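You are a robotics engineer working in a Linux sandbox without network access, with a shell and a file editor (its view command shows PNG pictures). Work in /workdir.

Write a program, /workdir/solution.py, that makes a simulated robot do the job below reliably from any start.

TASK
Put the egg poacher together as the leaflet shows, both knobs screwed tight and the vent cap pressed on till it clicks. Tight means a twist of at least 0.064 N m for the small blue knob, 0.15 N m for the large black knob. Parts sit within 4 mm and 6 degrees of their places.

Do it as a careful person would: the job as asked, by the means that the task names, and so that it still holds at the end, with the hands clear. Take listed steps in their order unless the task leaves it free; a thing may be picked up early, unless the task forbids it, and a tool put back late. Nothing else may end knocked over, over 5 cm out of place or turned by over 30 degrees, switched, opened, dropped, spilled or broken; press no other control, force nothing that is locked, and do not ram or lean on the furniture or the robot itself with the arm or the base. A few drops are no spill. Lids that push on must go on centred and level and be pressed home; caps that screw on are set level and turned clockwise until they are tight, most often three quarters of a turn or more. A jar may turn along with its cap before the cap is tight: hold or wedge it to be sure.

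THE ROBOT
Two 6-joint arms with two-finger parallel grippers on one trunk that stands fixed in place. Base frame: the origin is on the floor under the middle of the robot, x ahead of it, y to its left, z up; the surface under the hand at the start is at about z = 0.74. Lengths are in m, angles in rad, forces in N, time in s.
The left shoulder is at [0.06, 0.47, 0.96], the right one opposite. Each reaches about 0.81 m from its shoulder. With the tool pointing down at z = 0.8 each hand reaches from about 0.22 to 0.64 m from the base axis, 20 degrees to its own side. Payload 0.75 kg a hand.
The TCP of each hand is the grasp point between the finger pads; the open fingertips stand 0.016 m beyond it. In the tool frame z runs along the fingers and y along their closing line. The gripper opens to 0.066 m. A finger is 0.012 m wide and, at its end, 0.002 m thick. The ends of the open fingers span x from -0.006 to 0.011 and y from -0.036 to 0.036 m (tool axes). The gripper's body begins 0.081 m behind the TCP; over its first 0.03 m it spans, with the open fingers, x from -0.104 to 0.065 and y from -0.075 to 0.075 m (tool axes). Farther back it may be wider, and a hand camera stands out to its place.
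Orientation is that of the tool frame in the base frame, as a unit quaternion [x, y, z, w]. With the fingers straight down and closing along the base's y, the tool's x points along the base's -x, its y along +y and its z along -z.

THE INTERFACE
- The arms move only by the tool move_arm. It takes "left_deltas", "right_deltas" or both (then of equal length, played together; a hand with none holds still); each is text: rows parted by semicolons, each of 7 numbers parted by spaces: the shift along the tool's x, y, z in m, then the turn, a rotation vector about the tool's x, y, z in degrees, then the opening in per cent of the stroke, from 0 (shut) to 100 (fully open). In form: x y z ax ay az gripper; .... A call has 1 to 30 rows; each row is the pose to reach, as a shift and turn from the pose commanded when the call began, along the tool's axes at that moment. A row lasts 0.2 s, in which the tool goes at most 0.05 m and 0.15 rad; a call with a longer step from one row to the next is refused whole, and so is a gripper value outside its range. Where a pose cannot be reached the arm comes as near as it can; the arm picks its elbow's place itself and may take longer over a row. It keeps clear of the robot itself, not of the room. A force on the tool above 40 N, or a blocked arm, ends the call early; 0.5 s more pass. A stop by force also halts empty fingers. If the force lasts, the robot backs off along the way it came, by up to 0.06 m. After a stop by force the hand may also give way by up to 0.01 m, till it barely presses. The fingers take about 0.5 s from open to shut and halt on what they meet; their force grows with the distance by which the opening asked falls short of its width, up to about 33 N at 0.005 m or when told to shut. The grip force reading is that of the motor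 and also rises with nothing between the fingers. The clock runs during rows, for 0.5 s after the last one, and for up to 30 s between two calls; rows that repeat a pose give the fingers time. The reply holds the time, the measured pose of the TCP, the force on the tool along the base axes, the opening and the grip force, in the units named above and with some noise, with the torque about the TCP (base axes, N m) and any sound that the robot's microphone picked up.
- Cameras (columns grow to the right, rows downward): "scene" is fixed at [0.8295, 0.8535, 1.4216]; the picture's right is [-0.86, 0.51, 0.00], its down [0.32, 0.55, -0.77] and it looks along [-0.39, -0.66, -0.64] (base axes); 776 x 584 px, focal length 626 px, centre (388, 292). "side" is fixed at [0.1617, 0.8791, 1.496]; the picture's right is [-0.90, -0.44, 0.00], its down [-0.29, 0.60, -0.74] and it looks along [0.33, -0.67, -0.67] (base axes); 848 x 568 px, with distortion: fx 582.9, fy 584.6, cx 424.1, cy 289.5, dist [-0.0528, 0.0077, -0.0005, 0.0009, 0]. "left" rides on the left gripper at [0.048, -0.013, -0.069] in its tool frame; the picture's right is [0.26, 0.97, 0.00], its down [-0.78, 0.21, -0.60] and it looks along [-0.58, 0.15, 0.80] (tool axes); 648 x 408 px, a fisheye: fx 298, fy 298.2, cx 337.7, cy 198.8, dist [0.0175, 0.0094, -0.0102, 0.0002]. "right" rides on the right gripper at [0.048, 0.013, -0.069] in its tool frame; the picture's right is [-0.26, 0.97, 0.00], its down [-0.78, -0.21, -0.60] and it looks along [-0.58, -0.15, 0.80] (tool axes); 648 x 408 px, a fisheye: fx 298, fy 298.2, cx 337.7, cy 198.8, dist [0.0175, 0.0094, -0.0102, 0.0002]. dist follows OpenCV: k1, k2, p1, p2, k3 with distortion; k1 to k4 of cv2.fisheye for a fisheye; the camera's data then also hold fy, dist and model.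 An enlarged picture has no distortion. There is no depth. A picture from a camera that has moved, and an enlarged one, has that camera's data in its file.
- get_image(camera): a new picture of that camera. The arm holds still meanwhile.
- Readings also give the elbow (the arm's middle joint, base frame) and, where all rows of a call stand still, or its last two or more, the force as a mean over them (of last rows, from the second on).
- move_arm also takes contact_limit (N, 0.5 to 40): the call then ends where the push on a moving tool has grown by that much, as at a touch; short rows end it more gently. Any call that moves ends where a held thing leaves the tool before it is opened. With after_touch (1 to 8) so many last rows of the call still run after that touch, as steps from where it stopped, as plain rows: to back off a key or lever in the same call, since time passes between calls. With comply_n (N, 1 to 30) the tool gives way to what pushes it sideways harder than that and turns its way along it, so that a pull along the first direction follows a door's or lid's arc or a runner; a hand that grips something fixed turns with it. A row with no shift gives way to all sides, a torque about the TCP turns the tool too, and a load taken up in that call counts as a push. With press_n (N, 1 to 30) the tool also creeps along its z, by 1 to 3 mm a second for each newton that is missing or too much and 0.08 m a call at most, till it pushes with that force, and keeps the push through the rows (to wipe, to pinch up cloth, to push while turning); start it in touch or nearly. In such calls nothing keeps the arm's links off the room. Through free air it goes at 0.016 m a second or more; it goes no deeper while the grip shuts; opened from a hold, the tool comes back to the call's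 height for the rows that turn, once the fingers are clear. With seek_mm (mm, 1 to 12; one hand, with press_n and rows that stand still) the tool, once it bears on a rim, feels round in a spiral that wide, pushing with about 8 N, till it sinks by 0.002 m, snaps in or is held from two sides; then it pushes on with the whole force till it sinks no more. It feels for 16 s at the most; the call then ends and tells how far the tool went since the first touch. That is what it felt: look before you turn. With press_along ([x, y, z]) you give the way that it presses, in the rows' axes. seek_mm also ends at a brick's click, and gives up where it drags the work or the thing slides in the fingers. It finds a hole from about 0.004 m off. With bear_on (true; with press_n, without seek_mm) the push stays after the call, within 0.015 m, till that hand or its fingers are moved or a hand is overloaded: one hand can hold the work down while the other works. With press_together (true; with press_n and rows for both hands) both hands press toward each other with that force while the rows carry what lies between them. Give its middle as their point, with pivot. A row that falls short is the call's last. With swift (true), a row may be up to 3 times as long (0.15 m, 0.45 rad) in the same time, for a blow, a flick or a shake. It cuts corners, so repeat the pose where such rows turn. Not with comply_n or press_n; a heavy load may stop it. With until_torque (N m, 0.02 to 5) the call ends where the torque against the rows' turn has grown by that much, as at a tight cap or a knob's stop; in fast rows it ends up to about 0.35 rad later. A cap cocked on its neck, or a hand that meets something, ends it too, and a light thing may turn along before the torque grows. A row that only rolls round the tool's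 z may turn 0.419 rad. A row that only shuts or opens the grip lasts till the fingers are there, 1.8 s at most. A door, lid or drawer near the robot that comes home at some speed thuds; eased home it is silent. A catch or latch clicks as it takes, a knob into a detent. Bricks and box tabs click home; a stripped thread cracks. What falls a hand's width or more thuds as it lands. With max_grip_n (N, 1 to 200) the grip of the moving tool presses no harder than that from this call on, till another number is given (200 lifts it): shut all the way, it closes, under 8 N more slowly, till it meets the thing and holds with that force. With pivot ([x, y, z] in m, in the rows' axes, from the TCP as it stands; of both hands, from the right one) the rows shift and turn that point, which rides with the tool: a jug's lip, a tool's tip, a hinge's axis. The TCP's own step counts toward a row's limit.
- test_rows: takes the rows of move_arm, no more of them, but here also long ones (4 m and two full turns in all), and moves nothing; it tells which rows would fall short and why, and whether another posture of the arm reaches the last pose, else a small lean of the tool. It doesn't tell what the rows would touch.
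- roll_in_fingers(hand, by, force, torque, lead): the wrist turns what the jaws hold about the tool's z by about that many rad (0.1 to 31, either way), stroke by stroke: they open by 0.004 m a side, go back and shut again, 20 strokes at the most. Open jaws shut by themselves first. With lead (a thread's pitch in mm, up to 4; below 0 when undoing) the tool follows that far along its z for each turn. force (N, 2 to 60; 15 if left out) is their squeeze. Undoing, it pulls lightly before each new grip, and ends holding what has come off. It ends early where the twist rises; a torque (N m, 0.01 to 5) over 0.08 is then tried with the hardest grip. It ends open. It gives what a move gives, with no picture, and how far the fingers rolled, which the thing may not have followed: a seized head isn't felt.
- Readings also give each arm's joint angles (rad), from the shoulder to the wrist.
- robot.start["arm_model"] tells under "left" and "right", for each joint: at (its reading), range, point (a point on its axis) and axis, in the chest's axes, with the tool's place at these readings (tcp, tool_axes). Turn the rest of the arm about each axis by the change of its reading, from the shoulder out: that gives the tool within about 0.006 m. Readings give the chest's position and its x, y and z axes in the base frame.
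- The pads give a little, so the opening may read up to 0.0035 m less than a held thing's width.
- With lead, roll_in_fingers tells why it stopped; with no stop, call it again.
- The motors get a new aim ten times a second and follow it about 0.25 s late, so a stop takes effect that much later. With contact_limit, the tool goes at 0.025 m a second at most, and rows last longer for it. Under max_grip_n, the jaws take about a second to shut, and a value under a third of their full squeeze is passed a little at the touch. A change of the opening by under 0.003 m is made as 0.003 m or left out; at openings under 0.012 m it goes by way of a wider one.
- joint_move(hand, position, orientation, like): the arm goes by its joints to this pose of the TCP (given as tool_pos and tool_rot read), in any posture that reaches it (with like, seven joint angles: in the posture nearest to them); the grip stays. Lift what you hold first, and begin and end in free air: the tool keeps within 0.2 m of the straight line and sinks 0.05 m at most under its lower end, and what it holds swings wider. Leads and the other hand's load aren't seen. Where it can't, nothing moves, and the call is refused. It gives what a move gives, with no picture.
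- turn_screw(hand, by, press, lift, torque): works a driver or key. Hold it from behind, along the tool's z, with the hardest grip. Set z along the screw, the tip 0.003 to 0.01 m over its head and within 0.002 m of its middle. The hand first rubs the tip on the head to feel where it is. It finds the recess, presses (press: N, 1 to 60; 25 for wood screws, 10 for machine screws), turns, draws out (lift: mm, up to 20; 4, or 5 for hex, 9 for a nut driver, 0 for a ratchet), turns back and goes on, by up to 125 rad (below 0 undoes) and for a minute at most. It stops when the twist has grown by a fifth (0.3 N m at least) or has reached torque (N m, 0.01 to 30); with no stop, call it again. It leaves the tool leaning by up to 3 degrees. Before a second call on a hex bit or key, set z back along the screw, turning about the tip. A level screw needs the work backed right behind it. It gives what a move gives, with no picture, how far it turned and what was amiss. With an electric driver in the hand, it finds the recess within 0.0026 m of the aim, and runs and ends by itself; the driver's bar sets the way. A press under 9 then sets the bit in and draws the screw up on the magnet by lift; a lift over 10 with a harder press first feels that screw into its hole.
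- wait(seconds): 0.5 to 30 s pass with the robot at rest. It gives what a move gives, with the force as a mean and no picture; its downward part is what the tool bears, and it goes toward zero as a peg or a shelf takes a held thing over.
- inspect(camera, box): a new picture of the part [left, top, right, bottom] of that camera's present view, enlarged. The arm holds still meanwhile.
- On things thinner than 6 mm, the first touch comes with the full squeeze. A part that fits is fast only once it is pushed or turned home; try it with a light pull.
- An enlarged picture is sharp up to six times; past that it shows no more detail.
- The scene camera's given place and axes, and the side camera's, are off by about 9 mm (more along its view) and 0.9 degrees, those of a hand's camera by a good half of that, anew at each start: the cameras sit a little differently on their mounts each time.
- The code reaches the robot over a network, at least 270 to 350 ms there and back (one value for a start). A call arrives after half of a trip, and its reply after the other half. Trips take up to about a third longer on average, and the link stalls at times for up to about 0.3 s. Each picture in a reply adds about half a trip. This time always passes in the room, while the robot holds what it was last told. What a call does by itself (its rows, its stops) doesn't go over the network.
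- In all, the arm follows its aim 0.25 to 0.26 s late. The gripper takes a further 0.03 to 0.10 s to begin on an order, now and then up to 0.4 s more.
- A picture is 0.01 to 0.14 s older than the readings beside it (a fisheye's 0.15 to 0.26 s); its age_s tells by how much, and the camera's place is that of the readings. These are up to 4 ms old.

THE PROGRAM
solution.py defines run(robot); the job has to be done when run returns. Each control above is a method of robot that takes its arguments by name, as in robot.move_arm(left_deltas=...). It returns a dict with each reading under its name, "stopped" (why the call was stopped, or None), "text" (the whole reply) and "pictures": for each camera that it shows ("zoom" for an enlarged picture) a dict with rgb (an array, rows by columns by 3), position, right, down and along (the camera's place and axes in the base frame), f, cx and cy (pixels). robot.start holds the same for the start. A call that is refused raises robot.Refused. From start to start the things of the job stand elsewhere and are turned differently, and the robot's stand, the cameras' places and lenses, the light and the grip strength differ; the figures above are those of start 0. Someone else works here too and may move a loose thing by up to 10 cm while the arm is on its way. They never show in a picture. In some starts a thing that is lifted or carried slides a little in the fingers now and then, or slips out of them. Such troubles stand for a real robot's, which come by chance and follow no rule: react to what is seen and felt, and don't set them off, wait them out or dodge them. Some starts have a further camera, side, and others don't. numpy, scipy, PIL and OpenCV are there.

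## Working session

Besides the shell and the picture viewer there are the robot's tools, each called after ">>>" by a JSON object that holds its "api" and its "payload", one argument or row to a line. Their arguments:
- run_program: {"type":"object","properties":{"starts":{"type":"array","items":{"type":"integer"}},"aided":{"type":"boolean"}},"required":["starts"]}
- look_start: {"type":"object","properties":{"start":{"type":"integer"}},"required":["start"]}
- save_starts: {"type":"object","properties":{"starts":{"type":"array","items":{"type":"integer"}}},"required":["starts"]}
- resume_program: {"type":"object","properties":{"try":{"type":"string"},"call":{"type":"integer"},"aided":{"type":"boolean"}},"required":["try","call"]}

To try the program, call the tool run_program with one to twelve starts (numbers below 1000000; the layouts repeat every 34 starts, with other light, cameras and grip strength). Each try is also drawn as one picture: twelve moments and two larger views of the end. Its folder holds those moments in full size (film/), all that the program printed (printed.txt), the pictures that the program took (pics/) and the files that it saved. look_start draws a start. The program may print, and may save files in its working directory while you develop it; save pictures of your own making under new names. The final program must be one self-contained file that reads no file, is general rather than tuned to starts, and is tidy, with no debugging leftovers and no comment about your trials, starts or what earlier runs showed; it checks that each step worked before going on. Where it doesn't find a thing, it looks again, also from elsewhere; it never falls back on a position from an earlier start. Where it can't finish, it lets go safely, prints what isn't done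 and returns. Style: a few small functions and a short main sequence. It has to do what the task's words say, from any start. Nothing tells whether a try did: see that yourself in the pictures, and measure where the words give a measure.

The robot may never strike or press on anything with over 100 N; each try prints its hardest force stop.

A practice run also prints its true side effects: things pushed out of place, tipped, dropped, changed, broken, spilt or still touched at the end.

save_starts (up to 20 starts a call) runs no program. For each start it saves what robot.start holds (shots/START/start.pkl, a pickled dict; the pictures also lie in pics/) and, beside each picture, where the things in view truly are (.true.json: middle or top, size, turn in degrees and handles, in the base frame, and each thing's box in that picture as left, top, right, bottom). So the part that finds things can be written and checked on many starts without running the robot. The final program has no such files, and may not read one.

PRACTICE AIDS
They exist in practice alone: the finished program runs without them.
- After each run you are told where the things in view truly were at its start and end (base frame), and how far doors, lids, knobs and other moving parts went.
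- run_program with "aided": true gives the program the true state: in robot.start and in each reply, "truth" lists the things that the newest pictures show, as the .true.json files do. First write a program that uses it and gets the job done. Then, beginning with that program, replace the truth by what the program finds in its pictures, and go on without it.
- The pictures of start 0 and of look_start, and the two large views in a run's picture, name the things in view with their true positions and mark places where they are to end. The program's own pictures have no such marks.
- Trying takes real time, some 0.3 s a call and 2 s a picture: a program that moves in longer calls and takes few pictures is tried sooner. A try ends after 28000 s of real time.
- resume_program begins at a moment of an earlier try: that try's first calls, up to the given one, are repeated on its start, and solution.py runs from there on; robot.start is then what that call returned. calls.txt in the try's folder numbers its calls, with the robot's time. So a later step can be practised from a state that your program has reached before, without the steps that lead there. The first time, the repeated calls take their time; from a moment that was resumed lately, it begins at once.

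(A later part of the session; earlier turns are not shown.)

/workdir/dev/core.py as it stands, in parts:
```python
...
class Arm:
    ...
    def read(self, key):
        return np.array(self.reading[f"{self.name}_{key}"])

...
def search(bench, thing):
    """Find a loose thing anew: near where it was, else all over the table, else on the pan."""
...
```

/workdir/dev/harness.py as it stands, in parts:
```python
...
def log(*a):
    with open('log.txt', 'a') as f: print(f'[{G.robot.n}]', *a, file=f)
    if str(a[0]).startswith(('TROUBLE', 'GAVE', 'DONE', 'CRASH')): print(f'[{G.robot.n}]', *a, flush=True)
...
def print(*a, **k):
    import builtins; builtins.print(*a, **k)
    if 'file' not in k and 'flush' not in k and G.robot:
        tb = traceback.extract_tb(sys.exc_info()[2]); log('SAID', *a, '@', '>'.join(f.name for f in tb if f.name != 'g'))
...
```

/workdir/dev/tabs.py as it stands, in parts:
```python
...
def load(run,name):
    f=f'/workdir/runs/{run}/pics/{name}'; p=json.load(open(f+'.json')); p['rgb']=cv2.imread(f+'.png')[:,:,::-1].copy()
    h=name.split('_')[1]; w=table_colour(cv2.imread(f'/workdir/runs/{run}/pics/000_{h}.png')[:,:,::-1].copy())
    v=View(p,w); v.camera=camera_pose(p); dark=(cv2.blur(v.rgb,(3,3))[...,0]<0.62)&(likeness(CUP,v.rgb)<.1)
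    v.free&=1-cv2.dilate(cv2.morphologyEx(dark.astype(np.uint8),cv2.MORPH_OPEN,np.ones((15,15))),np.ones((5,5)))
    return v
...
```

```bash
cd /workdir; for s in 400 382; do echo == $s; grep -n "PICKED right lid" runs/032_start$s/log.txt | tail -1; awk '/PICKED right lid/{f=1} f' runs/032_start$s/log.txt | grep " W \|OFFERED\|INSTALLED\|ONSTUD" | sed 's/ W send//; s/pan \[[^]]*\] y[-0-9.]* t[0-9.]* //; s/  */ /g' | awk '{k=$0; sub(/^[^ ]+ [^ ]+ /,"",k); if(k!=p) print; p=k}' | cut -c1-210; done
```

```text
== 400
272:[482] PICKED right lid lean 1
[483] W follow move car [-0.6 -0.3 -0.2] y-1 t0 lid [-2.6 -1.3 32. ] y-1 t1 cups [-166: r55.5 z1.2 y+0 t0] [-77: r55.3 z1.2 y-1 t0] [12: r56.3 z1.2 y+0 t0] [103: r55.3 z1.2 y+0 t0]
[485] W follow trim car [-0.6 -0.3 -0.2] y-1 t0 lid [-1.6 0.7 12. ] y0 t1 cups [-166: r55.5 z1.2 y+0 t0] [-77: r55.3 z1.2 y-1 t0] [12: r56.3 z1.2 y+0 t0] [103: r55.3 z1.2 y+0 t0]
[486] W follow trim car [-0.6 -0.3 -0.2] y-1 t0 lid [-4.6 -1.3 13. ] y0 t1 cups [-166: r55.5 z0.2 y+0 t0] [-77: r55.3 z0.2 y-1 t0] [13: r55.3 z0.2 y+1 t0] [103: r55.3 z0.2 y+0 t0]
[487] W follow trim car [-0.6 -0.3 -0.2] y-1 t0 lid [-2.6 0.7 15. ] y0 t1 cups [-166: r55.5 z1.2 y+0 t0] [-77: r55.3 z1.2 y-1 t0] [13: r55.3 z0.2 y+1 t0] [103: r55.3 z1.2 y+0 t0]
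[489] W follow trim car [-0.6 -0.3 -0.2] y-1 t0 lid [-1.6 1.7 13. ] y0 t0 cups [-166: r55.5 z1.2 y+0 t0] [-77: r55.3 z1.2 y-1 t0] [13: r55.3 z0.2 y+1 t0] [103: r55.3 z1.2 y+0 t0]
[490] W follow trim car [-0.6 -0.3 -0.2] y-1 t0 lid [-0.6 1.7 13. ] y0 t0 cups [-166: r55.5 z1.2 y+0 t0] [-77: r55.3 z1.2 y-1 t0] [13: r55.3 z0.2 y+1 t0] [103: r55.3 z1.2 y+0 t0]
[491] W follow trim car [-0.6 -0.3 -0.2] y-1 t0 lid [-1.6 -0.3 12. ] y0 t1 cups [-166: r55.5 z1.2 y+0 t0] [-77: r55.3 z1.2 y-1 t0] [13: r55.3 z0.2 y+1 t0] [103: r55.3 z1.2 y+0 t0]
[491] OFFERED lid believed [ 0.3 -1.7 10.6] TRUE off seat [-1.6 -0.3 12. ] tilt 1 yaw 0
[492] W follow trim car [-0.6 -0.3 -0.2] y-1 t0 lid [-0.6 2.7 9. ] y0 t0 cups [-166: r55.5 z1.2 y+0 t0] [-77: r55.3 z1.2 y-1 t0] [13: r55.3 z0.2 y+1 t0] [103: r55.3 z1.2 y+0 t0]
[493] W follow trim car [-0.6 -0.3 -0.2] y-1 t0 lid [-0.6 2.7 7. ] y0 t0 cups [-166: r55.5 z1.2 y+0 t0] [-77: r55.3 z1.2 y-1 t0] [13: r55.3 z0.2 y+1 t0] [103: r55.3 z1.2 y+0 t0]
[494] W glide g car [-0.6 -0.3 -0.2] y-1 t0 lid [-0.6 2.7 7. ] y0 t0 cups [-166: r55.5 z1.2 y+0 t0] [-77: r55.3 z0.2 y-1 t0] [13: r55.3 z0.2 y+1 t0] [103: r55.3 z1.2 y+0 t0]
[495] W grip release car [-0.6 -0.3 -0.2] y-1 t0 lid [-0.6 2.7 4. ] y0 t2 cups [-166: r55.5 z0.2 y+0 t0] [-77: r55.3 z1.2 y-1 t1] [13: r55.3 z0.2 y+1 t0] [103: r55.3 z0.2 y+0 t0]
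[496] W follow move car [-0.6 -0.3 -0.2] y-1 t0 lid [-0.6 2.7 4. ] y0 t2 cups [-166: r55.5 z0.2 y+0 t0] [-77: r55.3 z1.2 y-1 t1] [13: r55.3 z0.2 y+1 t0] [103: r55.3 z0.2 y+0 t0]
[498] INSTALLED lid TRUE off seat [-0.6 2.7 4. ] tilt 2 yaw 0 t 943
[499] W follow move car [-0.6 -0.3 -0.2] y-1 t0 lid [-0.6 2.7 4. ] y0 t2 cups [-166: r55.5 z0.2 y+0 t0] [-77: r55.3 z1.2 y-1 t1] [13: r55.3 z0.2 y+1 t0] [103: r55.3 z0.2 y+0 t0]
[503] W follow trim car [-0.6 -0.3 -0.2] y-1 t0 lid [-0.6 2.7 4. ] y0 t2 cups [-166: r55.5 z0.2 y+0 t0] [-77: r55.3 z1.2 y-1 t1] [13: r55.3 z0.2 y+1 t0] [103: r55.3 z0.2 y+0 t0]
[504] W follow move car [-0.6 -0.3 -0.2] y-1 t0 lid [-0.6 2.7 4. ] y0 t2 cups [-166: r55.5 z0.2 y+0 t0] [-77: r55.3 z1.2 y-1 t1] [13: r55.3 z0.2 y+1 t0] [103: r55.3 z0.2 y+0 t0]
[506] W follow trim car [-0.6 -0.3 -0.2] y-1 t0 lid [-0.6 2.7 4. ] y0 t2 cups [-166: r55.5 z0.2 y+0 t0] [-77: r55.3 z1.2 y-1 t1] [13: r55.3 z0.2 y+1 t0] [103: r55.3 z0.2 y+0 t0]
[511] W grip close_on car [-0.6 -0.3 -0.2] y-1 t0 lid [-0.6 2.7 4. ] y0 t2 cups [-166: r55.5 z0.2 y+0 t0] [-77: r55.3 z1.2 y-1 t1] [13: r55.3 z0.2 y+1 t0] [103: r55.3 z0.2 y+0 t0]
[512] W follow move car [-0.6 -0.3 -0.2] y-1 t0 lid [-0.6 2.7 4. ] y0 t2 cups [-166: r55.5 z0.2 y+0 t0] [-77: r55.3 z1.2 y-1 t1] [13: r55.3 z0.2 y+1 t0] [103: r55.3 z0.2 y+0 t0]
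[517] W follow trim car [-0.6 -0.3 -0.2] y-1 t0 lid [-0.6 2.7 4. ] y0 t2 cups [-166: r55.5 z0.2 y+0 t0] [-77: r55.3 z1.2 y-1 t1] [13: r55.3 z0.2 y+1 t0] [103: r55.3 z0.2 y+0 t0]
[521] OFFERED collar believed [-0.1 -0.4 19.8] TRUE off seat [-2. -2. 18.] tilt 1
[522] W follow trim car [-0.6 -0.3 -0.2] y-1 t0 lid [-0.6 2.7 4. ] y0 t2 cups [-166: r55.5 z0.2 y+0 t0] [-77: r55.3 z1.2 y-1 t1] [13: r55.3 z0.2 y+1 t0] [103: r55.3 z0.2 y+0 t0]
[524] W follow trim car [-0.6 -0.3 -0.2] y-1 t0 lid [-0.6 3.7 4. ] y0 t2 cups [-166: r55.5 z0.2 y+0 t0] [-77: r55.3 z1.2 y-1 t0] [13: r55.3 z0.2 y+1 t0] [103: r55.3 z0.2 y+0 t0]
[526] W follow trim car [-0.6 -0.3 -0.2] y-1 t0 lid [-2.6 -0.3 4. ] y1 t2 cups [-166: r55.5 z0.2 y+0 t0] [-77: r55.3 z5.2 y+0 t8] [13: r55.3 z0.2 y+1 t0] [103: r55.3 z0.2 y+0 t0]
[527] W follow trim car [-0.6 -0.3 -0.2] y-1 t0 lid [-0.6 3.7 4. ] y0 t2 cups [-166: r55.5 z0.2 y+0 t0] [-77: r55.3 z0.2 y+0 t0] [13: r55.3 z0.2 y+1 t0] [103: r55.3 z0.2 y+0 t0]
[529] W glide g car [-0.6 -0.3 -0.2] y-1 t0 lid [-0.6 3.7 4. ] y0 t2 cups [-166: r55.5 z0.2 y+0 t0] [-77: r55.3 z0.2 y+0 t0] [13: r55.3 z0.2 y+1 t0] [103: r55.3 z0.2 y+0 t0]
[530] W grip release car [-0.6 -0.3 -0.2] y-1 t0 lid [2.4 0.7 4. ] y0 t2 cups [-166: r55.5 z0.2 y+0 t0] [-77: r55.3 z5.2 y+0 t7] [13: r55.3 z0.2 y+1 t0] [103: r55.3 z0.2 y+0 t0]
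[531] W follow move car [-0.6 -0.3 -0.2] y-1 t0 lid [1.4 0.7 4. ] y0 t2 cups [-166: r55.5 z0.2 y+0 t0] [-77: r55.3 z5.2 y+0 t7] [13: r55.3 z0.2 y+1 t0] [103: r55.3 z0.2 y+0 t0]
[533] INSTALLED collar TRUE off seat [1. 1. 0.] tilt 2 t 1002
[534] W follow move car [-0.6 -0.3 -0.2] y-1 t0 lid [1.4 0.7 4. ] y0 t2 cups [-166: r55.5 z0.2 y+0 t0] [-77: r55.3 z5.2 y+0 t7] [13: r55.3 z0.2 y+1 t0] [103: r55.3 z0.2 y+0 t0]
[540] W follow trim car [-0.6 -0.3 -0.2] y-1 t0 lid [1.4 0.7 4. ] y0 t2 cups [-166: r55.5 z0.2 y+0 t0] [-77: r55.3 z5.2 y+0 t7] [13: r55.3 z0.2 y+1 t0] [103: r55.3 z0.2 y+0 t0]
[544] W grip close_on car [-0.6 -0.3 -0.2] y-1 t0 lid [1.4 0.7 4. ] y0 t2 cups [-166: r55.5 z0.2 y+0 t0] [-77: r55.3 z5.2 y+0 t7] [13: r55.3 z0.2 y+1 t0] [103: r55.3 z0.2 y+0 t0]
[545] W follow move car [-0.6 -0.3 -0.2] y-1 t0 lid [1.4 0.7 4. ] y0 t2 cups [-166: r55.5 z0.2 y+0 t0] [-77: r55.3 z5.2 y+0 t7] [13: r55.3 z0.2 y+1 t0] [103: r55.3 z0.2 y+0 t0]
[550] W follow trim car [-0.6 -0.3 -0.2] y-1 t0 lid [1.4 0.7 4. ] y0 t2 cups [-166: r55.5 z0.2 y+0 t0] [-77: r55.3 z5.2 y+0 t7] [13: r55.3 z0.2 y+1 t0] [103: r55.3 z0.2 y+0 t0]
[558] W follow trim car [-0.6 -0.3 -0.2] y-1 t0 lid [1.4 1.7 4. ] y0 t2 cups [-166: r55.5 z0.2 y+0 t0] [-77: r55.3 z3.2 y+0 t5] [13: r55.3 z0.2 y+1 t0] [103: r55.3 z0.2 y+0 t0]
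[558] OFFERED black knob believed [-0.3 0.9 12.3] TRUE off seat [-3. -2. 9.5] tilt 1
[559] W follow trim car [-0.6 -0.3 -0.2] y-1 t0 lid [1.4 1.7 4. ] y0 t2 cups [-166: r55.5 z0.2 y+0 t0] [-77: r55.3 z3.2 y+0 t5] [13: r55.3 z0.2 y+1 t0] [103: r55.3 z0.2 y+0 t0]
[560] W follow trim car [-0.6 -0.3 -0.2] y-1 t0 lid [1.4 2.7 3. ] y0 t2 cups [-166: r55.5 z0.2 y+0 t0] [-77: r55.3 z3.2 y+0 t5] [13: r55.3 z0.2 y+1 t0] [103: r55.3 z0.2 y+0 t0]
[561] W glide g car [-0.6 -0.3 -0.2] y-1 t0 lid [1.4 2.7 4. ] y0 t2 cups [-166: r55.5 z0.2 y+0 t0] [-77: r55.3 z3.2 y+0 t5] [13: r55.3 z0.2 y+1 t0] [103: r55.3 z0.2 y+0 t0]
[562] W stir g car [ 0.4 -1.3 -0.2] y-1 t0 lid [ 2.4 -3.3 3. ] y0 t2 cups [-167: r54.3 z0.2 y+0 t0] [-77: r55.3 z0.2 y-1 t0] [14: r55.5 z0.2 y+1 t0] [103: r55.3 z2.2 y+1 t2]
[563] W glide g car [ 0.4 -1.3 -0.2] y-1 t0 lid [ 2.4 -3.3 3. ] y0 t2 cups [-167: r54.3 z0.2 y+0 t0] [-77: r55.3 z0.2 y-1 t0] [14: r55.5 z0.2 y+1 t0] [103: r55.3 z2.2 y+1 t2]
[564] W glide g car [ 0.4 -0.3 -0.2] y-1 t0 lid [ 2.4 -3.3 3. ] y0 t2 cups [-166: r54.6 z0.2 y+0 t0] [-78: r56.3 z0.2 y-1 t0] [13: r55.3 z0.2 y+1 t0] [103: r54.3 z2.2 y+1 t2]
[565] W stir g car [ 0.8 -0.4 -0.2] y-2 t0 lid [ 2.8 -3.4 3. ] y-1 t2 cups [-168: r55.1 z0.2 y+0 t0] [-79: r56.1 z0.2 y+0 t0] [10: r54.9 z0.2 y+2 t0] [102: r54.1 z2.2 y+2 t2]
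[566] W glide g car [ 0.8 -0.4 -0.2] y-2 t0 lid [ 2.8 -3.4 3. ] y-1 t2 cups [-168: r55.1 z0.2 y+0 t0] [-79: r56.1 z0.2 y+0 t0] [10: r54.9 z0.2 y+2 t0] [102: r54.1 z2.2 y+2 t2]
[567] W glide g car [ 0.8 -0.4 -0.2] y-2 t0 lid [ 2.8 -3.4 3. ] y0 t2 cups [-168: r55.1 z0.2 y+0 t0] [-79: r56.1 z0.2 y+0 t0] [12: r55.1 z0.2 y+2 t0] [102: r54.1 z2.2 y+2 t2]
[568] W glide g car [-0.9 -1.4 -0.2] y-1 t0 lid [ 1.1 -3.4 3. ] y0 t2 cups [-168: r55.1 z0.2 y+0 t0] [-79: r56.1 z0.2 y-1 t0] [12: r55.1 z0.2 y+1 t0] [100: r54.9 z2.2 y+2 t2]
[574] ONSTUD True bel [1.3 3.7] true [-1. 1. 4.5] pan [311.9 20.4] hand [310.5 17.1] | bel [1.3 3.8] true [-1. 1. 4.5] pan [311.9 20.4] hand [310.8 17. ] |
[575] W glide g car [-0.9 -1.4 -0.2] y-1 t0 lid [ 1.1 -3.4 3. ] y0 t2 cups [-168: r55.1 z0.2 y+0 t0] [-79: r56.1 z0.2 y-1 t0] [12: r55.1 z0.2 y+1 t0] [100: r54.9 z2.2 y+2 t2]
[576] W grip release car [-0.9 -1.4 -0.2] y-1 t0 lid [ 1.1 -3.4 3. ] y0 t2 cups [-168: r55.1 z0.2 y+0 t0] [-79: r56.1 z0.2 y-1 t0] [12: r55.1 z0.2 y+1 t0] [100: r54.9 z2.2 y+2 t2]
[577] W follow move car [-0.9 -1.4 -0.2] y-1 t0 lid [ 1.1 -3.4 3. ] y0 t2 cups [-168: r55.1 z0.2 y+0 t0] [-79: r56.1 z0.2 y-1 t0] [12: r55.1 z0.2 y+1 t0] [100: r54.9 z2.2 y+2 t2]
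[577] INSTALLED black knob TRUE off seat [-1. 1. 4.5] tilt 2 t 1097
== 382
221:[386] PICKED right lid lean 1
[387] W follow move car [-0.9 -0.4 -0.2] y-3 t0 lid [-1.9 3.6 34. ] y0 t1 cups [-171: r54.7 z1.2 y+0 t0] [-80: r56.9 z1.2 y+0 t0] [8: r56.6 z1.2 y+0 t0] [98: r55.6 z1.2 y+1 t0]
[389] W follow trim car [-0.9 -0.4 -0.2] y-3 t0 lid [-2.9 -2.4 12. ] y1 t0 cups [-171: r54.7 z1.2 y+0 t0] [-80: r56.9 z1.2 y+0 t0] [8: r56.6 z1.2 y+0 t0] [98: r55.6 z1.2 y+1 t0]
[390] W follow trim car [-0.9 -0.4 -0.2] y-3 t0 lid [-1.9 -0.4 16. ] y0 t1 cups [-171: r54.7 z1.2 y+0 t0] [-80: r56.9 z1.2 y+0 t0] [8: r56.6 z1.2 y+0 t0] [98: r55.6 z1.2 y+1 t0]
[391] W follow trim car [-0.9 -0.4 -0.2] y-3 t0 lid [-0.9 2.6 15. ] y1 t1 cups [-171: r54.7 z1.2 y+0 t0] [-80: r55.9 z0.2 y+0 t0] [8: r56.6 z1.2 y+0 t0] [98: r55.6 z1.2 y+1 t0]
[392] W follow trim car [-0.9 -0.4 -0.2] y-3 t0 lid [-1.9 0.6 14. ] y0 t0 cups [-171: r54.7 z1.2 y+0 t0] [-80: r55.9 z0.2 y+0 t0] [8: r56.6 z1.2 y+0 t0] [98: r55.6 z1.2 y+1 t0]
[394] W follow trim car [-0.9 -0.4 -0.2] y-3 t0 lid [-1.9 -0.4 8. ] y0 t0 cups [-171: r54.7 z1.2 y+0 t0] [-80: r55.9 z0.2 y+0 t0] [8: r56.6 z1.2 y+0 t0] [98: r55.6 z1.2 y+1 t0]
[395] W follow trim car [-0.9 -0.4 -0.2] y-3 t0 lid [-1.9 -0.4 9. ] y0 t0 cups [-171: r54.7 z1.2 y+0 t0] [-80: r55.9 z0.2 y+0 t0] [8: r56.6 z1.2 y+0 t0] [98: r55.6 z1.2 y+1 t0]
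[396] W follow trim car [-0.9 -0.4 -0.2] y-3 t0 lid [-2.9 2.6 13. ] y0 t1 cups [-171: r54.7 z1.2 y+0 t0] [-80: r55.9 z0.2 y+0 t0] [8: r56.6 z1.2 y+0 t0] [98: r55.6 z1.2 y+1 t0]
[397] W follow trim car [-0.9 -0.4 -0.2] y-3 t0 lid [-0.9 0.6 13. ] y0 t1 cups [-171: r54.7 z1.2 y+0 t0] [-80: r55.9 z0.2 y+0 t0] [8: r56.6 z1.2 y+0 t0] [98: r55.6 z1.2 y+1 t0]
[397] OFFERED lid believed [ 1. -0.1 12.4] TRUE off seat [-0.9 0.6 13. ] tilt 1 yaw 0
[398] W follow trim car [-0.9 -0.4 -0.2] y-3 t0 lid [-0.9 1.6 9. ] y0 t1 cups [-171: r54.7 z1.2 y+0 t0] [-80: r55.9 z0.2 y+0 t0] [8: r56.6 z1.2 y+0 t0] [98: r55.6 z1.2 y+1 t0]
[399] W follow trim car [-0.9 -0.4 -0.2] y-3 t0 lid [-1.9 0.6 6. ] y0 t0 cups [-171: r54.7 z1.2 y+0 t0] [-80: r55.9 z0.2 y+0 t0] [8: r56.6 z1.2 y+0 t0] [98: r55.6 z1.2 y+1 t0]
[400] W follow trim car [-0.9 -0.4 -0.2] y-3 t0 lid [-1.9 1.6 4. ] y0 t0 cups [-171: r54.7 z0.2 y+0 t0] [-80: r54.9 z0.2 y+0 t0] [8: r56.6 z0.2 y+0 t0] [98: r55.6 z0.2 y+1 t0]
[401] W glide g car [-0.9 -0.4 -0.2] y-3 t0 lid [-2.9 -0.4 0. ] y0 t0 cups [-171: r54.7 z0.2 y+0 t0] [-80: r54.9 z0.2 y+0 t0] [9: r55.7 z0.2 y+0 t0] [98: r55.6 z0.2 y+1 t0]
[402] W grip release car [-1.2 0.6 -0.2] y-4 t0 lid [ 0.8 -1.4 0. ] y-1 t0 cups [-172: r54.6 z0.2 y-1 t0] [-81: r55.7 z0.2 y-2 t0] [9: r56.7 z0.2 y-2 t0] [99: r54.7 z0.2 y-2 t0]
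[403] W follow move car [-1.2 0.6 -0.2] y-4 t0 lid [ 0.8 -1.4 0. ] y-1 t0 cups [-172: r54.6 z0.2 y-1 t0] [-81: r55.7 z0.2 y-2 t0] [9: r56.7 z0.2 y-2 t0] [99: r54.7 z0.2 y-2 t0]
[405] INSTALLED lid TRUE off seat [ 0.8 -1.4 0. ] tilt 0 yaw -1 t 770
[406] W follow move car [-1.2 0.6 -0.2] y-4 t0 lid [ 0.8 -1.4 0. ] y-1 t0 cups [-172: r54.6 z0.2 y-1 t0] [-81: r55.7 z0.2 y-2 t0] [9: r56.7 z0.2 y-2 t0] [99: r54.7 z0.2 y-2 t0]
[412] W follow trim car [-1.2 0.6 -0.2] y-4 t0 lid [ 0.8 -1.4 0. ] y-1 t0 cups [-172: r54.6 z0.2 y-1 t0] [-81: r55.7 z0.2 y-2 t0] [9: r56.7 z0.2 y-2 t0] [99: r54.7 z0.2 y-2 t0]
[415] W grip close_on car [-1.2 0.6 -0.2] y-4 t0 lid [ 0.8 -1.4 0. ] y-1 t0 cups [-172: r54.6 z0.2 y-1 t0] [-81: r55.7 z0.2 y-2 t0] [9: r56.7 z0.2 y-2 t0] [99: r54.7 z0.2 y-2 t0]
[416] W follow move car [-1.2 0.6 -0.2] y-4 t0 lid [ 0.8 -1.4 0. ] y-1 t0 cups [-172: r54.6 z0.2 y-1 t0] [-81: r55.7 z0.2 y-2 t0] [9: r56.7 z0.2 y-2 t0] [99: r54.7 z0.2 y-2 t0]
[420] W follow trim car [-1.2 0.6 -0.2] y-4 t0 lid [ 0.8 -1.4 0. ] y-1 t0 cups [-172: r54.6 z0.2 y-1 t0] [-81: r55.7 z0.2 y-2 t0] [9: r56.7 z0.2 y-2 t0] [99: r54.7 z0.2 y-2 t0]
[426] OFFERED collar believed [-0.8 -0. 20.1] TRUE off seat [-3. 1. 19.] tilt 1
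[427] W follow trim car [-1.2 0.6 -0.2] y-4 t0 lid [ 0.8 -1.4 0. ] y-1 t0 cups [-172: r54.6 z0.2 y-1 t0] [-81: r55.7 z0.2 y-2 t0] [9: r56.7 z0.2 y-2 t0] [99: r54.7 z0.2 y-2 t0]
[431] W glide g car [-1.2 0.6 -0.2] y-4 t0 lid [ 0.8 -1.4 0. ] y-1 t0 cups [-172: r54.6 z0.2 y-1 t0] [-81: r55.7 z0.2 y-2 t0] [9: r56.7 z0.2 y-2 t0] [99: r54.7 z0.2 y-2 t0]
[432] W stir g car [-0.6 -0.3 -0.2] y-5 t0 lid [-0.6 -1.3 0. ] y-2 t0 cups [-172: r55.6 z0.2 y+0 t0] [-81: r54.7 z0.2 y-2 t0] [10: r55.9 z0.2 y-2 t0] [100: r55.9 z0.2 y-2 t0]
[433] W glide g car [-0.6 -0.3 -0.2] y-5 t0 lid [-0.6 -0.3 0. ] y-2 t0 cups [-172: r55.6 z0.2 y+0 t0] [-81: r54.7 z0.2 y-2 t0] [10: r55.9 z0.2 y-2 t0] [100: r55.9 z0.2 y-2 t0]
[435] W glide g car [-0.6 -0.3 -0.2] y-5 t0 lid [ 0.4 -0.3 0. ] y-2 t0 cups [-172: r55.6 z0.2 y+0 t0] [-81: r54.7 z0.2 y-2 t0] [10: r55.9 z0.2 y-2 t0] [100: r55.9 z0.2 y-2 t0]
[436] W grip release car [-0.6 -0.3 -0.2] y-5 t0 lid [ 0.4 -0.3 0. ] y-2 t0 cups [-172: r55.6 z0.2 y+0 t0] [-81: r54.7 z0.2 y-2 t0] [10: r55.9 z0.2 y-2 t0] [100: r55.9 z0.2 y-2 t0]
[437] W follow move car [-0.6 -0.3 -0.2] y-5 t0 lid [ 0.4 -0.3 0. ] y-2 t0 cups [-172: r55.6 z0.2 y+0 t0] [-81: r54.7 z0.2 y-2 t0] [10: r55.9 z0.2 y-2 t0] [100: r55.9 z0.2 y-2 t0]
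[439] INSTALLED collar TRUE off seat [-1. 0. 0.] tilt 0 t 832
[440] W follow move car [-0.6 -0.3 -0.2] y-5 t0 lid [ 0.4 -0.3 0. ] y-2 t0 cups [-172: r55.6 z0.2 y+0 t0] [-81: r54.7 z0.2 y-2 t0] [10: r55.9 z0.2 y-2 t0] [100: r55.9 z0.2 y-2 t0]
[446] W follow trim car [-0.6 -0.3 -0.2] y-5 t0 lid [ 0.4 -0.3 0. ] y-2 t0 cups [-172: r55.6 z0.2 y+0 t0] [-81: r54.7 z0.2 y-2 t0] [10: r55.9 z0.2 y-2 t0] [100: r55.9 z0.2 y-2 t0]
[448] W grip close_on car [-0.6 -0.3 -0.2] y-5 t0 lid [ 0.4 -0.3 0. ] y-2 t0 cups [-172: r55.6 z0.2 y+0 t0] [-81: r54.7 z0.2 y-2 t0] [10: r55.9 z0.2 y-2 t0] [100: r55.9 z0.2 y-2 t0]
[449] W follow move car [-0.6 -0.3 -0.2] y-5 t0 lid [ 0.4 -0.3 0. ] y-2 t0 cups [-172: r55.6 z0.2 y+0 t0] [-81: r54.7 z0.2 y-2 t0] [10: r55.9 z0.2 y-2 t0] [100: r55.9 z0.2 y-2 t0]
[454] W follow trim car [-0.6 -0.3 -0.2] y-5 t0 lid [ 0.4 -0.3 0. ] y-2 t0 cups [-172: r55.6 z0.2 y+0 t0] [-81: r54.7 z0.2 y-2 t0] [10: r55.9 z0.2 y-2 t0] [100: r55.9 z0.2 y-2 t0]
[459] W follow trim car [-0.6 0.7 -0.2] y-5 t0 lid [-0.6 -0.3 2. ] y-1 t1 cups [-171: r55.7 z0.2 y+0 t0] [-81: r55.7 z0.2 y-2 t0] [9: r55.7 z0.2 y-2 t0] [100: r54.9 z0.2 y-2 t0]
[460] W follow trim car [-0.6 0.7 -0.2] y-5 t0 lid [-1.6 -1.3 0. ] y-1 t0 cups [-171: r55.7 z0.2 y+0 t0] [-81: r55.7 z0.2 y-2 t0] [9: r55.7 z0.2 y-2 t0] [100: r54.9 z0.2 y-2 t0]
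[463] OFFERED black knob believed [-0.4 0.1 11.2] TRUE off seat [-1. 0. 10.5] tilt 1
[464] W follow trim car [-0.6 0.7 -0.2] y-5 t0 lid [-1.6 -1.3 0. ] y-1 t0 cups [-171: r55.7 z0.2 y+0 t0] [-81: r55.7 z0.2 y-2 t0] [9: r55.7 z0.2 y-2 t0] [100: r54.9 z0.2 y-2 t0]
[465] W follow trim car [-0.6 0.7 -0.2] y-5 t0 lid [-1.6 -0.3 0. ] y-1 t0 cups [-171: r55.7 z0.2 y+0 t0] [-81: r55.7 z0.2 y-2 t0] [9: r54.7 z0.2 y-2 t0] [100: r54.9 z0.2 y-2 t0]
[466] W glide g car [-0.6 0.7 -0.2] y-5 t0 lid [-1.6 -0.3 0. ] y-1 t0 cups [-171: r55.7 z0.2 y+0 t0] [-81: r55.7 z0.2 y-2 t0] [9: r54.7 z0.2 y-2 t0] [100: r54.9 z0.2 y-2 t0]
[467] W stir g car [-0.6 0.7 -0.2] y-5 t0 lid [-1.6 -0.3 0. ] y-1 t0 cups [-171: r55.7 z0.2 y+0 t0] [-81: r55.7 z0.2 y-2 t0] [9: r54.7 z0.2 y-2 t0] [100: r54.9 z0.2 y-2 t0]
[468] W glide g car [-0.6 0.7 -0.2] y-5 t0 lid [-1.6 -0.3 0. ] y-1 t0 cups [-171: r55.7 z0.2 y+0 t0] [-81: r55.7 z0.2 y-2 t0] [9: r54.7 z0.2 y-2 t0] [100: r54.9 z0.2 y-2 t0]
[470] W glide g car [-0.6 0.7 -0.2] y-5 t0 lid [-1.6 -0.3 0. ] y-1 t0 cups [-171: r55.7 z0.2 y+0 t0] [-81: r54.7 z0.2 y-2 t0] [9: r54.7 z0.2 y-2 t0] [100: r54.9 z0.2 y-2 t0]
[476] ONSTUD True bel [0.4 0.2] true [0. 0. 5.5] pan [315.6 26.3] hand [311.1 26.8] | bel [0.4 0.3] true [0. 0. 5.5] pan [315.6 26.3] hand [312.1 27. ] |
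[477] W glide g car [-0.6 0.7 -0.2] y-5 t0 lid [-1.6 -0.3 0. ] y-1 t0 cups [-171: r55.7 z0.2 y+0 t0] [-81: r54.7 z0.2 y-2 t0] [9: r54.7 z0.2 y-2 t0] [100: r54.9 z0.2 y-2 t0]
[478] W grip release car [-0.6 0.7 -0.2] y-5 t0 lid [-1.6 0.7 0. ] y-1 t0 cups [-171: r55.7 z0.2 y+0 t0] [-81: r54.7 z0.2 y-2 t0] [9: r54.7 z0.2 y-2 t0] [100: r54.9 z0.2 y-2 t0]
[479] W follow move car [-0.6 0.7 -0.2] y-5 t0 lid [-1.6 0.7 0. ] y-1 t0 cups [-171: r55.7 z0.2 y+0 t0] [-81: r54.7 z0.2 y-2 t0] [9: r54.7 z0.2 y-2 t0] [100: r54.9 z0.2 y-2 t0]
[479] INSTALLED black knob TRUE off seat [0. 0. 5.5] tilt 0 t 910
```

```bash
cd /workdir; python3 - <<'E'
import glob,re,pickle
for s in (382,400):
    L=pickle.load(open(f'runs/032_start{s}/log.pkl','rb')); print(s,'real',sum(r.get('real',0) for _,_,r in L)/60,'min')
for f in sorted(glob.glob('runs/0[23]*/log.txt')):
    T=open(f).read().split('\n')
    idx=[i for i,l in enumerate(T) if 'OFFERED lid' in l]
    if not idx: continue
    i=idx[-1]; out=[]
    for l in T[i:]:
        if ' W ' in l: continue
        m=re.search(r'(OFFERED lid|descended|bear \d+|stir|released|INSTALLED lid)',l)
        if m:
            b=re.search(r'(?:bel|believed) \[([^\]]*)\]',l); t=re.search(r'TRUE off seat \[([^\]]*)\] tilt (\d+)',l)
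            if m.group(1)[:3]!='rel': out.append(m.group(1)[:4].strip()+(' b['+' '.join(b.group(1).split())+']' if b else '')+(' T['+' '.join('%.0f'%float(x) for x in t.group(1).split())+']t'+t.group(2) if t else ''))
        if 'INSTALLED lid' in l: break
    fa=[l for l in T if 'FASTENED' in l and 'lid' in l]
    cups=re.findall(r'cup \[[^\]]*\] tilt (\d+) yaw (-?\d+)',fa[-1]) if fa else ''
    print(f[5:-8].replace('_start',':'),' '.join(out),' '.join(y for t,y in cups))
E
```

```text
382 real 52.467245721817015 min
400 real 62.36408799489339 min
020:105 OFFE b[0.1 0.4 10.5] T[1 -1 9]t1 desc b[0.7 1.4 2.5] T[1 -0 0]t0 bear b[0.5 0.6 2.7] T[1 -1 0]t0 stir b[1.4 2.3 2.3] T[2 2 0]t0 bear b[1.2 1.7 2.2] T[2 1 0]t0 bear b[1.2 1.6 2.3] T[2 1 0]t0 stir b[0.9 0.6 2.] T[0 -0 0]t0 bear b[0.7 0.2 2.] T[0 -1 0]t0 bear b[0.7 -0. 1.6] T[2 -1 0]t0 INST T[2 -1 0]t0 0 0 0 -1
020:109 OFFE b[0.3 0.5 12.5] T[1 -0 14]t1 desc b[0. 0.4 -1.] T[1 -0 0]t0 bear b[0.1 0.6 -1.] T[1 -0 0]t0 stir b[-0.1 0.4 -1.2] T[1 -0 0]t0 bear b[-0.2 -0.1 -1.2] T[1 -1 0]t0 bear b[-0.2 0. -1.3] T[1 -1 0]t0 INST T[1 -1 0]t0 -1 0 -1 0
020:111 OFFE b[-0.5 -1.5 9.4] T[-1 -1 11]t0 desc b[0.9 2.1 0.8] T[1 2 2]t1 bear b[0.8 1.3 -1.2] T[1 2 0]t0 bear b[0.7 1.5 -1.3] T[1 2 0]t0 stir b[0.9 0. -1.2] T[1 1 0]t0 bear b[0.8 -0. -1.2] T[1 1 0]t0 bear b[0.7 -0. -1.1] T[1 1 0]t0 INST T[1 1 0]t0 
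020:114 OFFE b[-0.2 -0.7 9.7] T[-1 -0 10]t0 desc b[-0.5 -0.3 -0.1] T[-1 -0 0]t0 bear b[1.6 -1.2 -0.6] T[0 -1 0]t0 stir b[1.2 1.9 -0.9] T[0 2 0]t0 bear b[1.2 1.8 -0.9] T[0 2 0]t0 bear b[1.3 2. -0.9] T[0 2 0]t0 INST T[0 2 0]t0 
020:119 OFFE b[0.7 -0.2 10.] T[-0 -1 11]t1 desc b[1.5 1.2 2.7] T[1 0 4]t2 bear b[0.5 -0.1 -0.9] T[-0 0 0]t0 bear b[0.5 -0.3 -1.] T[-0 0 0]t0 stir b[0.5 -0.5 -0.9] T[1 -1 0]t0 bear b[0.4 -0.7 -0.9] T[1 -1 0]t0 bear b[0.5 -0.7 -0.9] T[1 -1 0]t0 INST T[1 0 0]t0 2 2 5 -1
020:128 OFFE b[-0.8 0.9 9.9] T[3 -2 14]t1 desc b[-0.2 -0.9 -0.9] T[2 -2 3]t2 bear b[-1.2 0.3 -3.8] T[2 -1 0]t0 bear b[-1.2 0.3 -3.8] T[2 -1 0]t0 stir b[-1.6 1.4 -4.] T[1 -0 0]t0 bear b[-2.7 0.7 -4.] T[-2 -0 0]t0 bear b[-2.7 0.7 -4.] T[-2 -0 0]t0 INST T[-2 -0 0]t0 -7 1 2 1
020:129 OFFE b[0.2 1.6 11.4] T[-1 2 13]t1 desc b[-0.3 -0.9 -1.9] T[-1 0 0]t0 bear b[0.6 -1.1 -2.2] T[0 0 0]t0 stir b[-0.5 -0.7 -1.6] T[0 -1 0]t0 bear b[-0.1 0.8 -2.] T[-1 -1 0]t0 bear b[1.4 1.4 -1.9] T[2 0 0]t0 INST T[-1 1 0]t0 2 0 2 2
020:132 OFFE b[-0.2 -1.1 11.] T[0 -1 11]t0 desc b[1.5 1.9 4.2] T[1 2 4]t2 bear b[0.5 1. 0.8] T[-1 -0 0]t0 bear b[0.8 1.4 0.8] T[-1 -0 0]t0 stir b[1.7 1.4 0.8] T[1 1 0]t0 bear b[1.5 1.2 0.9] T[1 -0 0]t0 bear b[1.5 1.2 0.9] T[1 -0 0]t0 stir b[1.2 0.3 0.7] T[0 -1 0]t0 bear b[1.1 0.1 0.6] T[0 -2 0]t0 bear b[1.2 0.3 0.8] T[0 -1 0]t0 INST T[-2 -1 0]t0 -3 -3 -3 -4
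020:133 OFFE b[-0.9 -0.4 10.4] T[-0 -1 12]t1 desc b[-0. 0.4 -0.5] T[1 -0 0]t0 bear b[0.2 0.7 -0.6] T[1 -0 0]t0 stir b[-0.3 -0.2 -0.8] T[0 -2 0]t0 bear b[-0.5 -0.4 -1.1] T[0 -2 0]t0 bear b[-0.5 -0.6 -1.] T[0 -2 0]t0 INST T[-1 -2 0]t0 -1 0 2 2
021:140 OFFE b[-0.4 0.8 10.] T[1 -1 15]t1 desc b[1.1 -1.3 0.7] T[2 -3 6]t1 bear b[-0.1 0.3 -2.7] T[1 -2 2]t1 bear b[-0.6 1.3 -4.7] T[-0 -1 0]t0 bear b[-0.5 1.3 -4.8] T[-0 -1 0]t0 stir b[-0.6 0.6 -5.] T[0 1 0]t0 bear b[-0.2 0.1 -5.] T[0 1 0]t0 bear b[-0.6 0.6 -5.] T[0 1 0]t0 INST T[0 1 0]t0 0 3 1 2
021:144 OFFE b[-0.1 0.6 10.] T[-2 1 11]t1 desc b[0.2 0.4 0.] T[-1 1 1]t0 bear b[0.3 0.6 -0.5] T[-1 1 0]t0 stir b[2.2 -1.3 2.1] T[1 -2 3]t2 bear b[2. -1.3 2.1] T[1 -2 3]t2 bear b[2. -1.5 2.1] T[1 -2 3]t2 stir b[0.4 -1.3 -0.5] T[0 -1 0]t0 bear b[2.6 -2.2 -0.5] T[1 -1 0]t0 bear b[3.1 -2.3 -0.4] T[2 0 0]t0 INST T[2 0 0]t0 1 -19 4 0
021:150 OFFE b[-0.4 -1.7 9.2] T[-0 -1 10]t0 desc b[-0.3 -0.4 -0.3] T[-0 -0 0]t0 bear b[0.1 -0.9 -0.9] T[1 -0 0]t0 stir b[0.9 2.3 -1.7] T[0 2 0]t0 bear b[0.6 2. -1.7] T[0 1 0]t0 bear b[0.7 2.2 -1.7] T[0 1 0]t0 INST T[-1 1 0]t0 6 4 -7 -8
021:154 OFFE b[-0.3 -1.1 8.8] T[1 -1 7]t0 desc b[0.4 2.3 2.1] T[2 2 0]t0 bear b[0.1 2.4 1.4] T[-1 -0 0]t0 stir b[0.6 -0.1 -0.3] T[0 -1 0]t0 bear b[0.4 -0. -0.3] T[0 -1 0]t0 bear b[0.4 -0. -0.2] T[0 -1 0]t0 INST T[-1 -1 0]t0 0 -12 -7 3
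021:160 OFFE b[-0.4 0.4 8.7] T[1 -0 12]t1 desc b[-1.1 -0.3 -0.6] T[-0 -0 2]t1 bear b[-1.3 -0.2 -2.3] T[-0 -0 0]t0 bear b[-1.4 -0.2 -2.6] T[-1 -0 0]t0 stir b[-0.4 0.8 -2.6] T[-0 -0 0]t0 bear b[-0.4 0.3 -3.1] T[0 -2 0]t0 bear b[-0.4 0.6 -3.2] T[1 2 2]t1 INST T[0 1 0]t0 1 2 0 1
021:161 OFFE b[0.6 0.5 11.] T[-1 2 11]t2 desc b[0.6 -0.8 -0.7] T[-0 -1 0]t0 bear b[0.7 -0.8 -0.8] T[-0 -1 0]t0 stir b[0.7 -0.1 -3.2] T[1 0 0]t0 bear b[0.7 -0. -3.2] T[1 0 0]t0 bear b[0.8 -0.1 -3.2] T[1 0 0]t0 INST T[1 0 0]t0 
021:164 OFFE b[-0.6 -0.5 10.9] T[0 -1 13]t0 desc b[-0. -0.2 -1.4] T[0 -1 0]t0 bear b[-0. -0.2 -1.4] T[0 -1 0]t0 stir b[1.6 2.4 -1.3] T[1 1 0]t0 bear b[1.4 2. -1.3] T[1 -0 0]t0 bear b[1.5 2.1 -1.3] T[1 -0 0]t0 INST T[2 -0 0]t0 6 -7 17 2
021:165 OFFE b[0.9 1.7 8.5] T[1 2 10]t4 desc b[1.8 0.4 3.] T[2 -0 4]t2 bear b[0.9 -0.9 -0.5] T[2 -1 1]t0 bear b[0.9 -1.3 -1.3] T[1 -1 0]t0 stir b[-0.3 -1.9 -2.2] T[0 1 0]t0 bear b[-0.4 -2.1 -2.2] T[0 1 0]t0 bear b[-0.7 -2.8 -2.4] T[0 1 0]t0 INST T[-2 -0 0]t0 -1 1 2 3
022:170 OFFE b[0.6 -0.5 10.9] T[1 1 12]t1 desc b[-1. -0.6 1.1] T[-1 1 2]t1 bear b[-1.3 -0.6 -0.5] T[-1 1 1]t0 INST T[-2 1 0]t0 0 -1 3 -1
022:171 OFFE b[0.2 0.2 10.3] T[1 2 10]t1 desc b[1.1 -0.5 2.9] T[1 0 2]t1 bear b[1.6 -0.1 1.8] T[2 0 1]t0 INST T[1 0 0]t0 
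022:172 OFFE b[1.1 2.3 11.] T[1 3 12]t1 desc b[0.2 -0.3 3.1] T[1 1 4]t0 bear b[0.2 -1.1 2.2] T[1 0 4]t0 INST T[1 0 0]t0 0 1 1 0
022:174 OFFE b[-0.1 -0.2 11.2] T[-1 1 13]t1 desc b[1.2 0.2 6.] T[1 2 8]t1 bear b[1.2 0.6 5.8] T[1 2 7]t1 INST T[-0 -0 0]t0 -1 1 -1 0
022:175 OFFE b[-0.8 -2.7 10.1] T[-3 -2 12]t1 desc b[0.2 1.3 5.1] T[-2 2 7]t1 bear b[0.2 1.2 2.7] T[-1 2 4]t2 INST T[-1 1 0]t0 -2 1 0 0
022:180 OFFE b[-0.2 -1.9 5.5] T[-0 -4 7]t0 desc b[-0.5 1.5 3.4] T[-1 -0 5]t1 bear b[-0.8 0.3 -0.8] T[-1 -1 1]t0 INST T[-1 -1 0]t0 0 1 0 -3
022:181 OFFE b[0.7 1.7 12.4] T[-1 1 13]t3 desc b[-0.1 -1.3 3.] T[-2 -2 4]t2 bear b[-0.1 -1.6 1.4] T[-2 -2 2]t1 INST T[-2 -2 0]t0 0 2 2 -1
022:193 OFFE b[1. 1. 10.2] T[1 2 11]t2 desc b[1.6 -1.1 3.1] T[2 -0 4]t2 bear b[0.7 -2.3 1.1] T[1 -1 2]t1 INST T[1 -1 0]t0 0 5 1 -2
022:202 OFFE b[0.7 -0.1 8.4] T[1 0 5]t1 desc b[-0. -0.7 3.6] T[1 -1 0]t0 bear b[0.1 -0.5 3.] T[1 0 0]t0 INST T[1 0 0]t0 -2 -1 -15 2
025:186 OFFE b[0.2 -1.1 10.7] T[0 1 12]t1 desc b[0.1 -0.3 5.6] T[0 2 7]t1 bear b[0.8 -0.8 3.7] T[1 1 5]t1 INST T[0 -0 0]t0 -1 0 0 -1
025:191 OFFE b[0.7 0. 9.2] T[0 1 11]t0 desc b[1.6 3.2 5.8] T[1 4 8]t1 bear b[1.6 3.1 5.4] T[1 4 7]t1 INST T[0 -0 0]t0 3 2 2 -1
026:245 OFFE b[0.4 -0.3 10.4] T[-1 -1 11]t0 desc b[0. 1.4 6.5] T[-1 1 7]t1 bear b[-0.1 1.5 5.5] T[-1 1 6]t1 INST T[-1 1 4]t2 -1 -2 -4 3
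026:247 OFFE b[0.5 0.5 9.3] T[1 -0 15]t0 desc b[-0.8 1.2 1.1] T[-0 -0 7]t0 bear b[-1.7 2.2 -1.] T[-0 0 4]t1 INST T[-0 0 0]t0 
026:253 OFFE b[-0.1 1. 9.9] T[-1 1 11]t0 desc b[0.5 -1.4 3.1] T[-1 -2 4]t0 bear b[-0. -0.9 1.4] T[-1 -1 3]t0 INST T[-1 -1 0]t0 1 1 2 0
026:255 OFFE b[1.2 -0.9 11.] T[1 -1 9]t1 desc b[0.2 -0.1 2.7] T[0 -0 1]t0 bear b[0.4 0.2 2.4] T[-1 -0 0]t0 INST T[0 -0 0]t0 
026:258 OFFE b[-2.3 -3.4 8.4] T[-1 -4 10]t1 desc b[0.2 0.8 4.9] T[1 0 7]t1 bear b[0.2 0.5 4.5] T[1 0 6]t1 INST T[-0 0 0]t0 
026:264 OFFE b[0.4 -1. 10.4] T[2 -2 15]t0 desc b[-0.7 -0.7 6.] T[1 -2 11]t0 bear b[-1.6 -0.1 4.4] T[0 -2 9]t0 INST T[0 -1 0]t0 7 1 1 -1
026:268 OFFE b[1.1 -0.7 12.1] T[0 -0 14]t0 desc b[0.6 -1. 3.] T[0 -0 4]t2 bear b[0.6 -0.9 2.9] T[0 -0 4]t2 INST T[0 -0 0]t0 -1 1 0 -1
027:312 OFFE b[0.6 0.6 10.] desc b[-0.8 -1.2 0.9] bear b[-1.1 -1.2 -0.2] INST 
027:316 OFFE b[0.3 -0.1 10.6] desc b[-0.4 1.2 -0.5] bear b[-0.8 1.7 -3.5] INST 
029:307 OFFE b[-0.2 1.4 12.2] desc b[0.1 0.9 3.6] bear b[-0. 1.2 2.7] INST 
029:310 OFFE b[-0. 0.1 9.] desc b[0.9 -0.7 1.4] bear b[0.7 -1.3 0.6] INST 
029:312 OFFE b[0.4 0.9 9.3] desc b[-0.1 1.4 6.2] bear b[0.7 1.2 6.3] INST 
029:352 OFFE b[0.5 0.3 11.1] desc b[0.7 2.2 4.8] bear b[0.7 2.6 4.7] INST 
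029:353 OFFE b[0.3 -0.1 10.5] desc b[0.3 0.4 6.8] bear b[-0.8 -2. 5.2] INST 
029:354 OFFE b[-0.6 -0.1 10.] desc b[1. 0.8 6.9] bear b[-0. -0.7 4.1] INST 
029:355 OFFE b[-0.2 -0.4 10.3] desc b[1.6 3. 5.1] bear b[1.7 3. 4.9] INST 
029:356 OFFE b[-0.2 0.1 9.6] desc b[-0.7 -2.2 2.2] bear b[-0.8 -1.9 -0.2] INST 
029:357 OFFE b[-1.1 -0.1 9.1] desc b[0.1 0.5 7.9] bear b[0.3 0.8 7.7] INST 
029:358 OFFE b[0.6 -0.6 11.1] desc b[-0.6 -0.1 1.9] bear b[-0.5 -0.6 -0.9] INST 
029:359 OFFE b[-1.9 -1.1 10.4] desc b[-0.6 -0.1 3.7] bear b[-0.2 0.7 1.9] INST 
029:360 OFFE b[0.3 0.5 11.9] desc b[1.4 0.5 3.8] bear b[2. -0.2 2.3] INST 
030:361 OFFE b[0.4 0.9 11.] desc b[-0.2 0.5 1.8] bear b[-0.6 -0.1 -0.6] INST 
030:362 OFFE b[0.1 1.2 9.2] desc b[-0.5 -1.1 6.3] bear b[-0.7 -2.1 3.9] INST 
030:363 OFFE b[0.1 -0.1 12.2] desc b[-0.3 -3.9 -0.3] bear b[-0.6 -3.9 -0.8] INST 
030:364 OFFE b[-0.5 -0.1 9.4] desc b[1. 1.8 5.4] bear b[1.2 2. 5.1] INST 
030:365 OFFE b[1. 0.9 10.8] desc b[0.6 0.3 3.3] bear b[-1.1 -2.3 -0.6] INST 
030:367 OFFE b[0. -0.6 9.9] desc b[1.2 -0.4 5.4] bear b[1. -0.5 5.1] INST 
030:368 OFFE b[0.5 0.2 9.4] desc b[0.4 0.1 3.8] bear b[1.1 -0.2 3.4] INST 
030:369 OFFE b[-0.2 -1.5 9.8] desc b[2. 1.8 5.3] bear b[2.6 1.7 5.1] INST 
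030:370 OFFE b[-0.2 -1.8 8.] desc b[0.4 0.7 6.4] bear b[0.5 0.7 6.4] INST 
030:371 OFFE b[0.1 0.1 9.5] desc b[0.2 -0.5 3.4] bear b[-0.4 -0.1 0.2] INST 
030:372 OFFE b[0. -1. 8.3] desc b[1. 0.7 8.] bear b[0.9 0.6 8.3] INST 
032:382 OFFE b[1. -0.1 12.4] T[-1 1 13]t1 desc b[-0.1 1.1 3.] T[-2 2 4]t0 bear b[-0.7 -1.3 -0.4] T[-3 -0 0]t0 INST T[1 -1 0]t0 
032:400 OFFE b[0.3 -1.7 10.6] T[-2 -0 12]t1 desc b[1.7 1.8 6.5] T[-1 3 7]t0 bear b[1.4 1.8 6.1] T[-1 3 7]t0 INST T[-1 3 4]t2 
```

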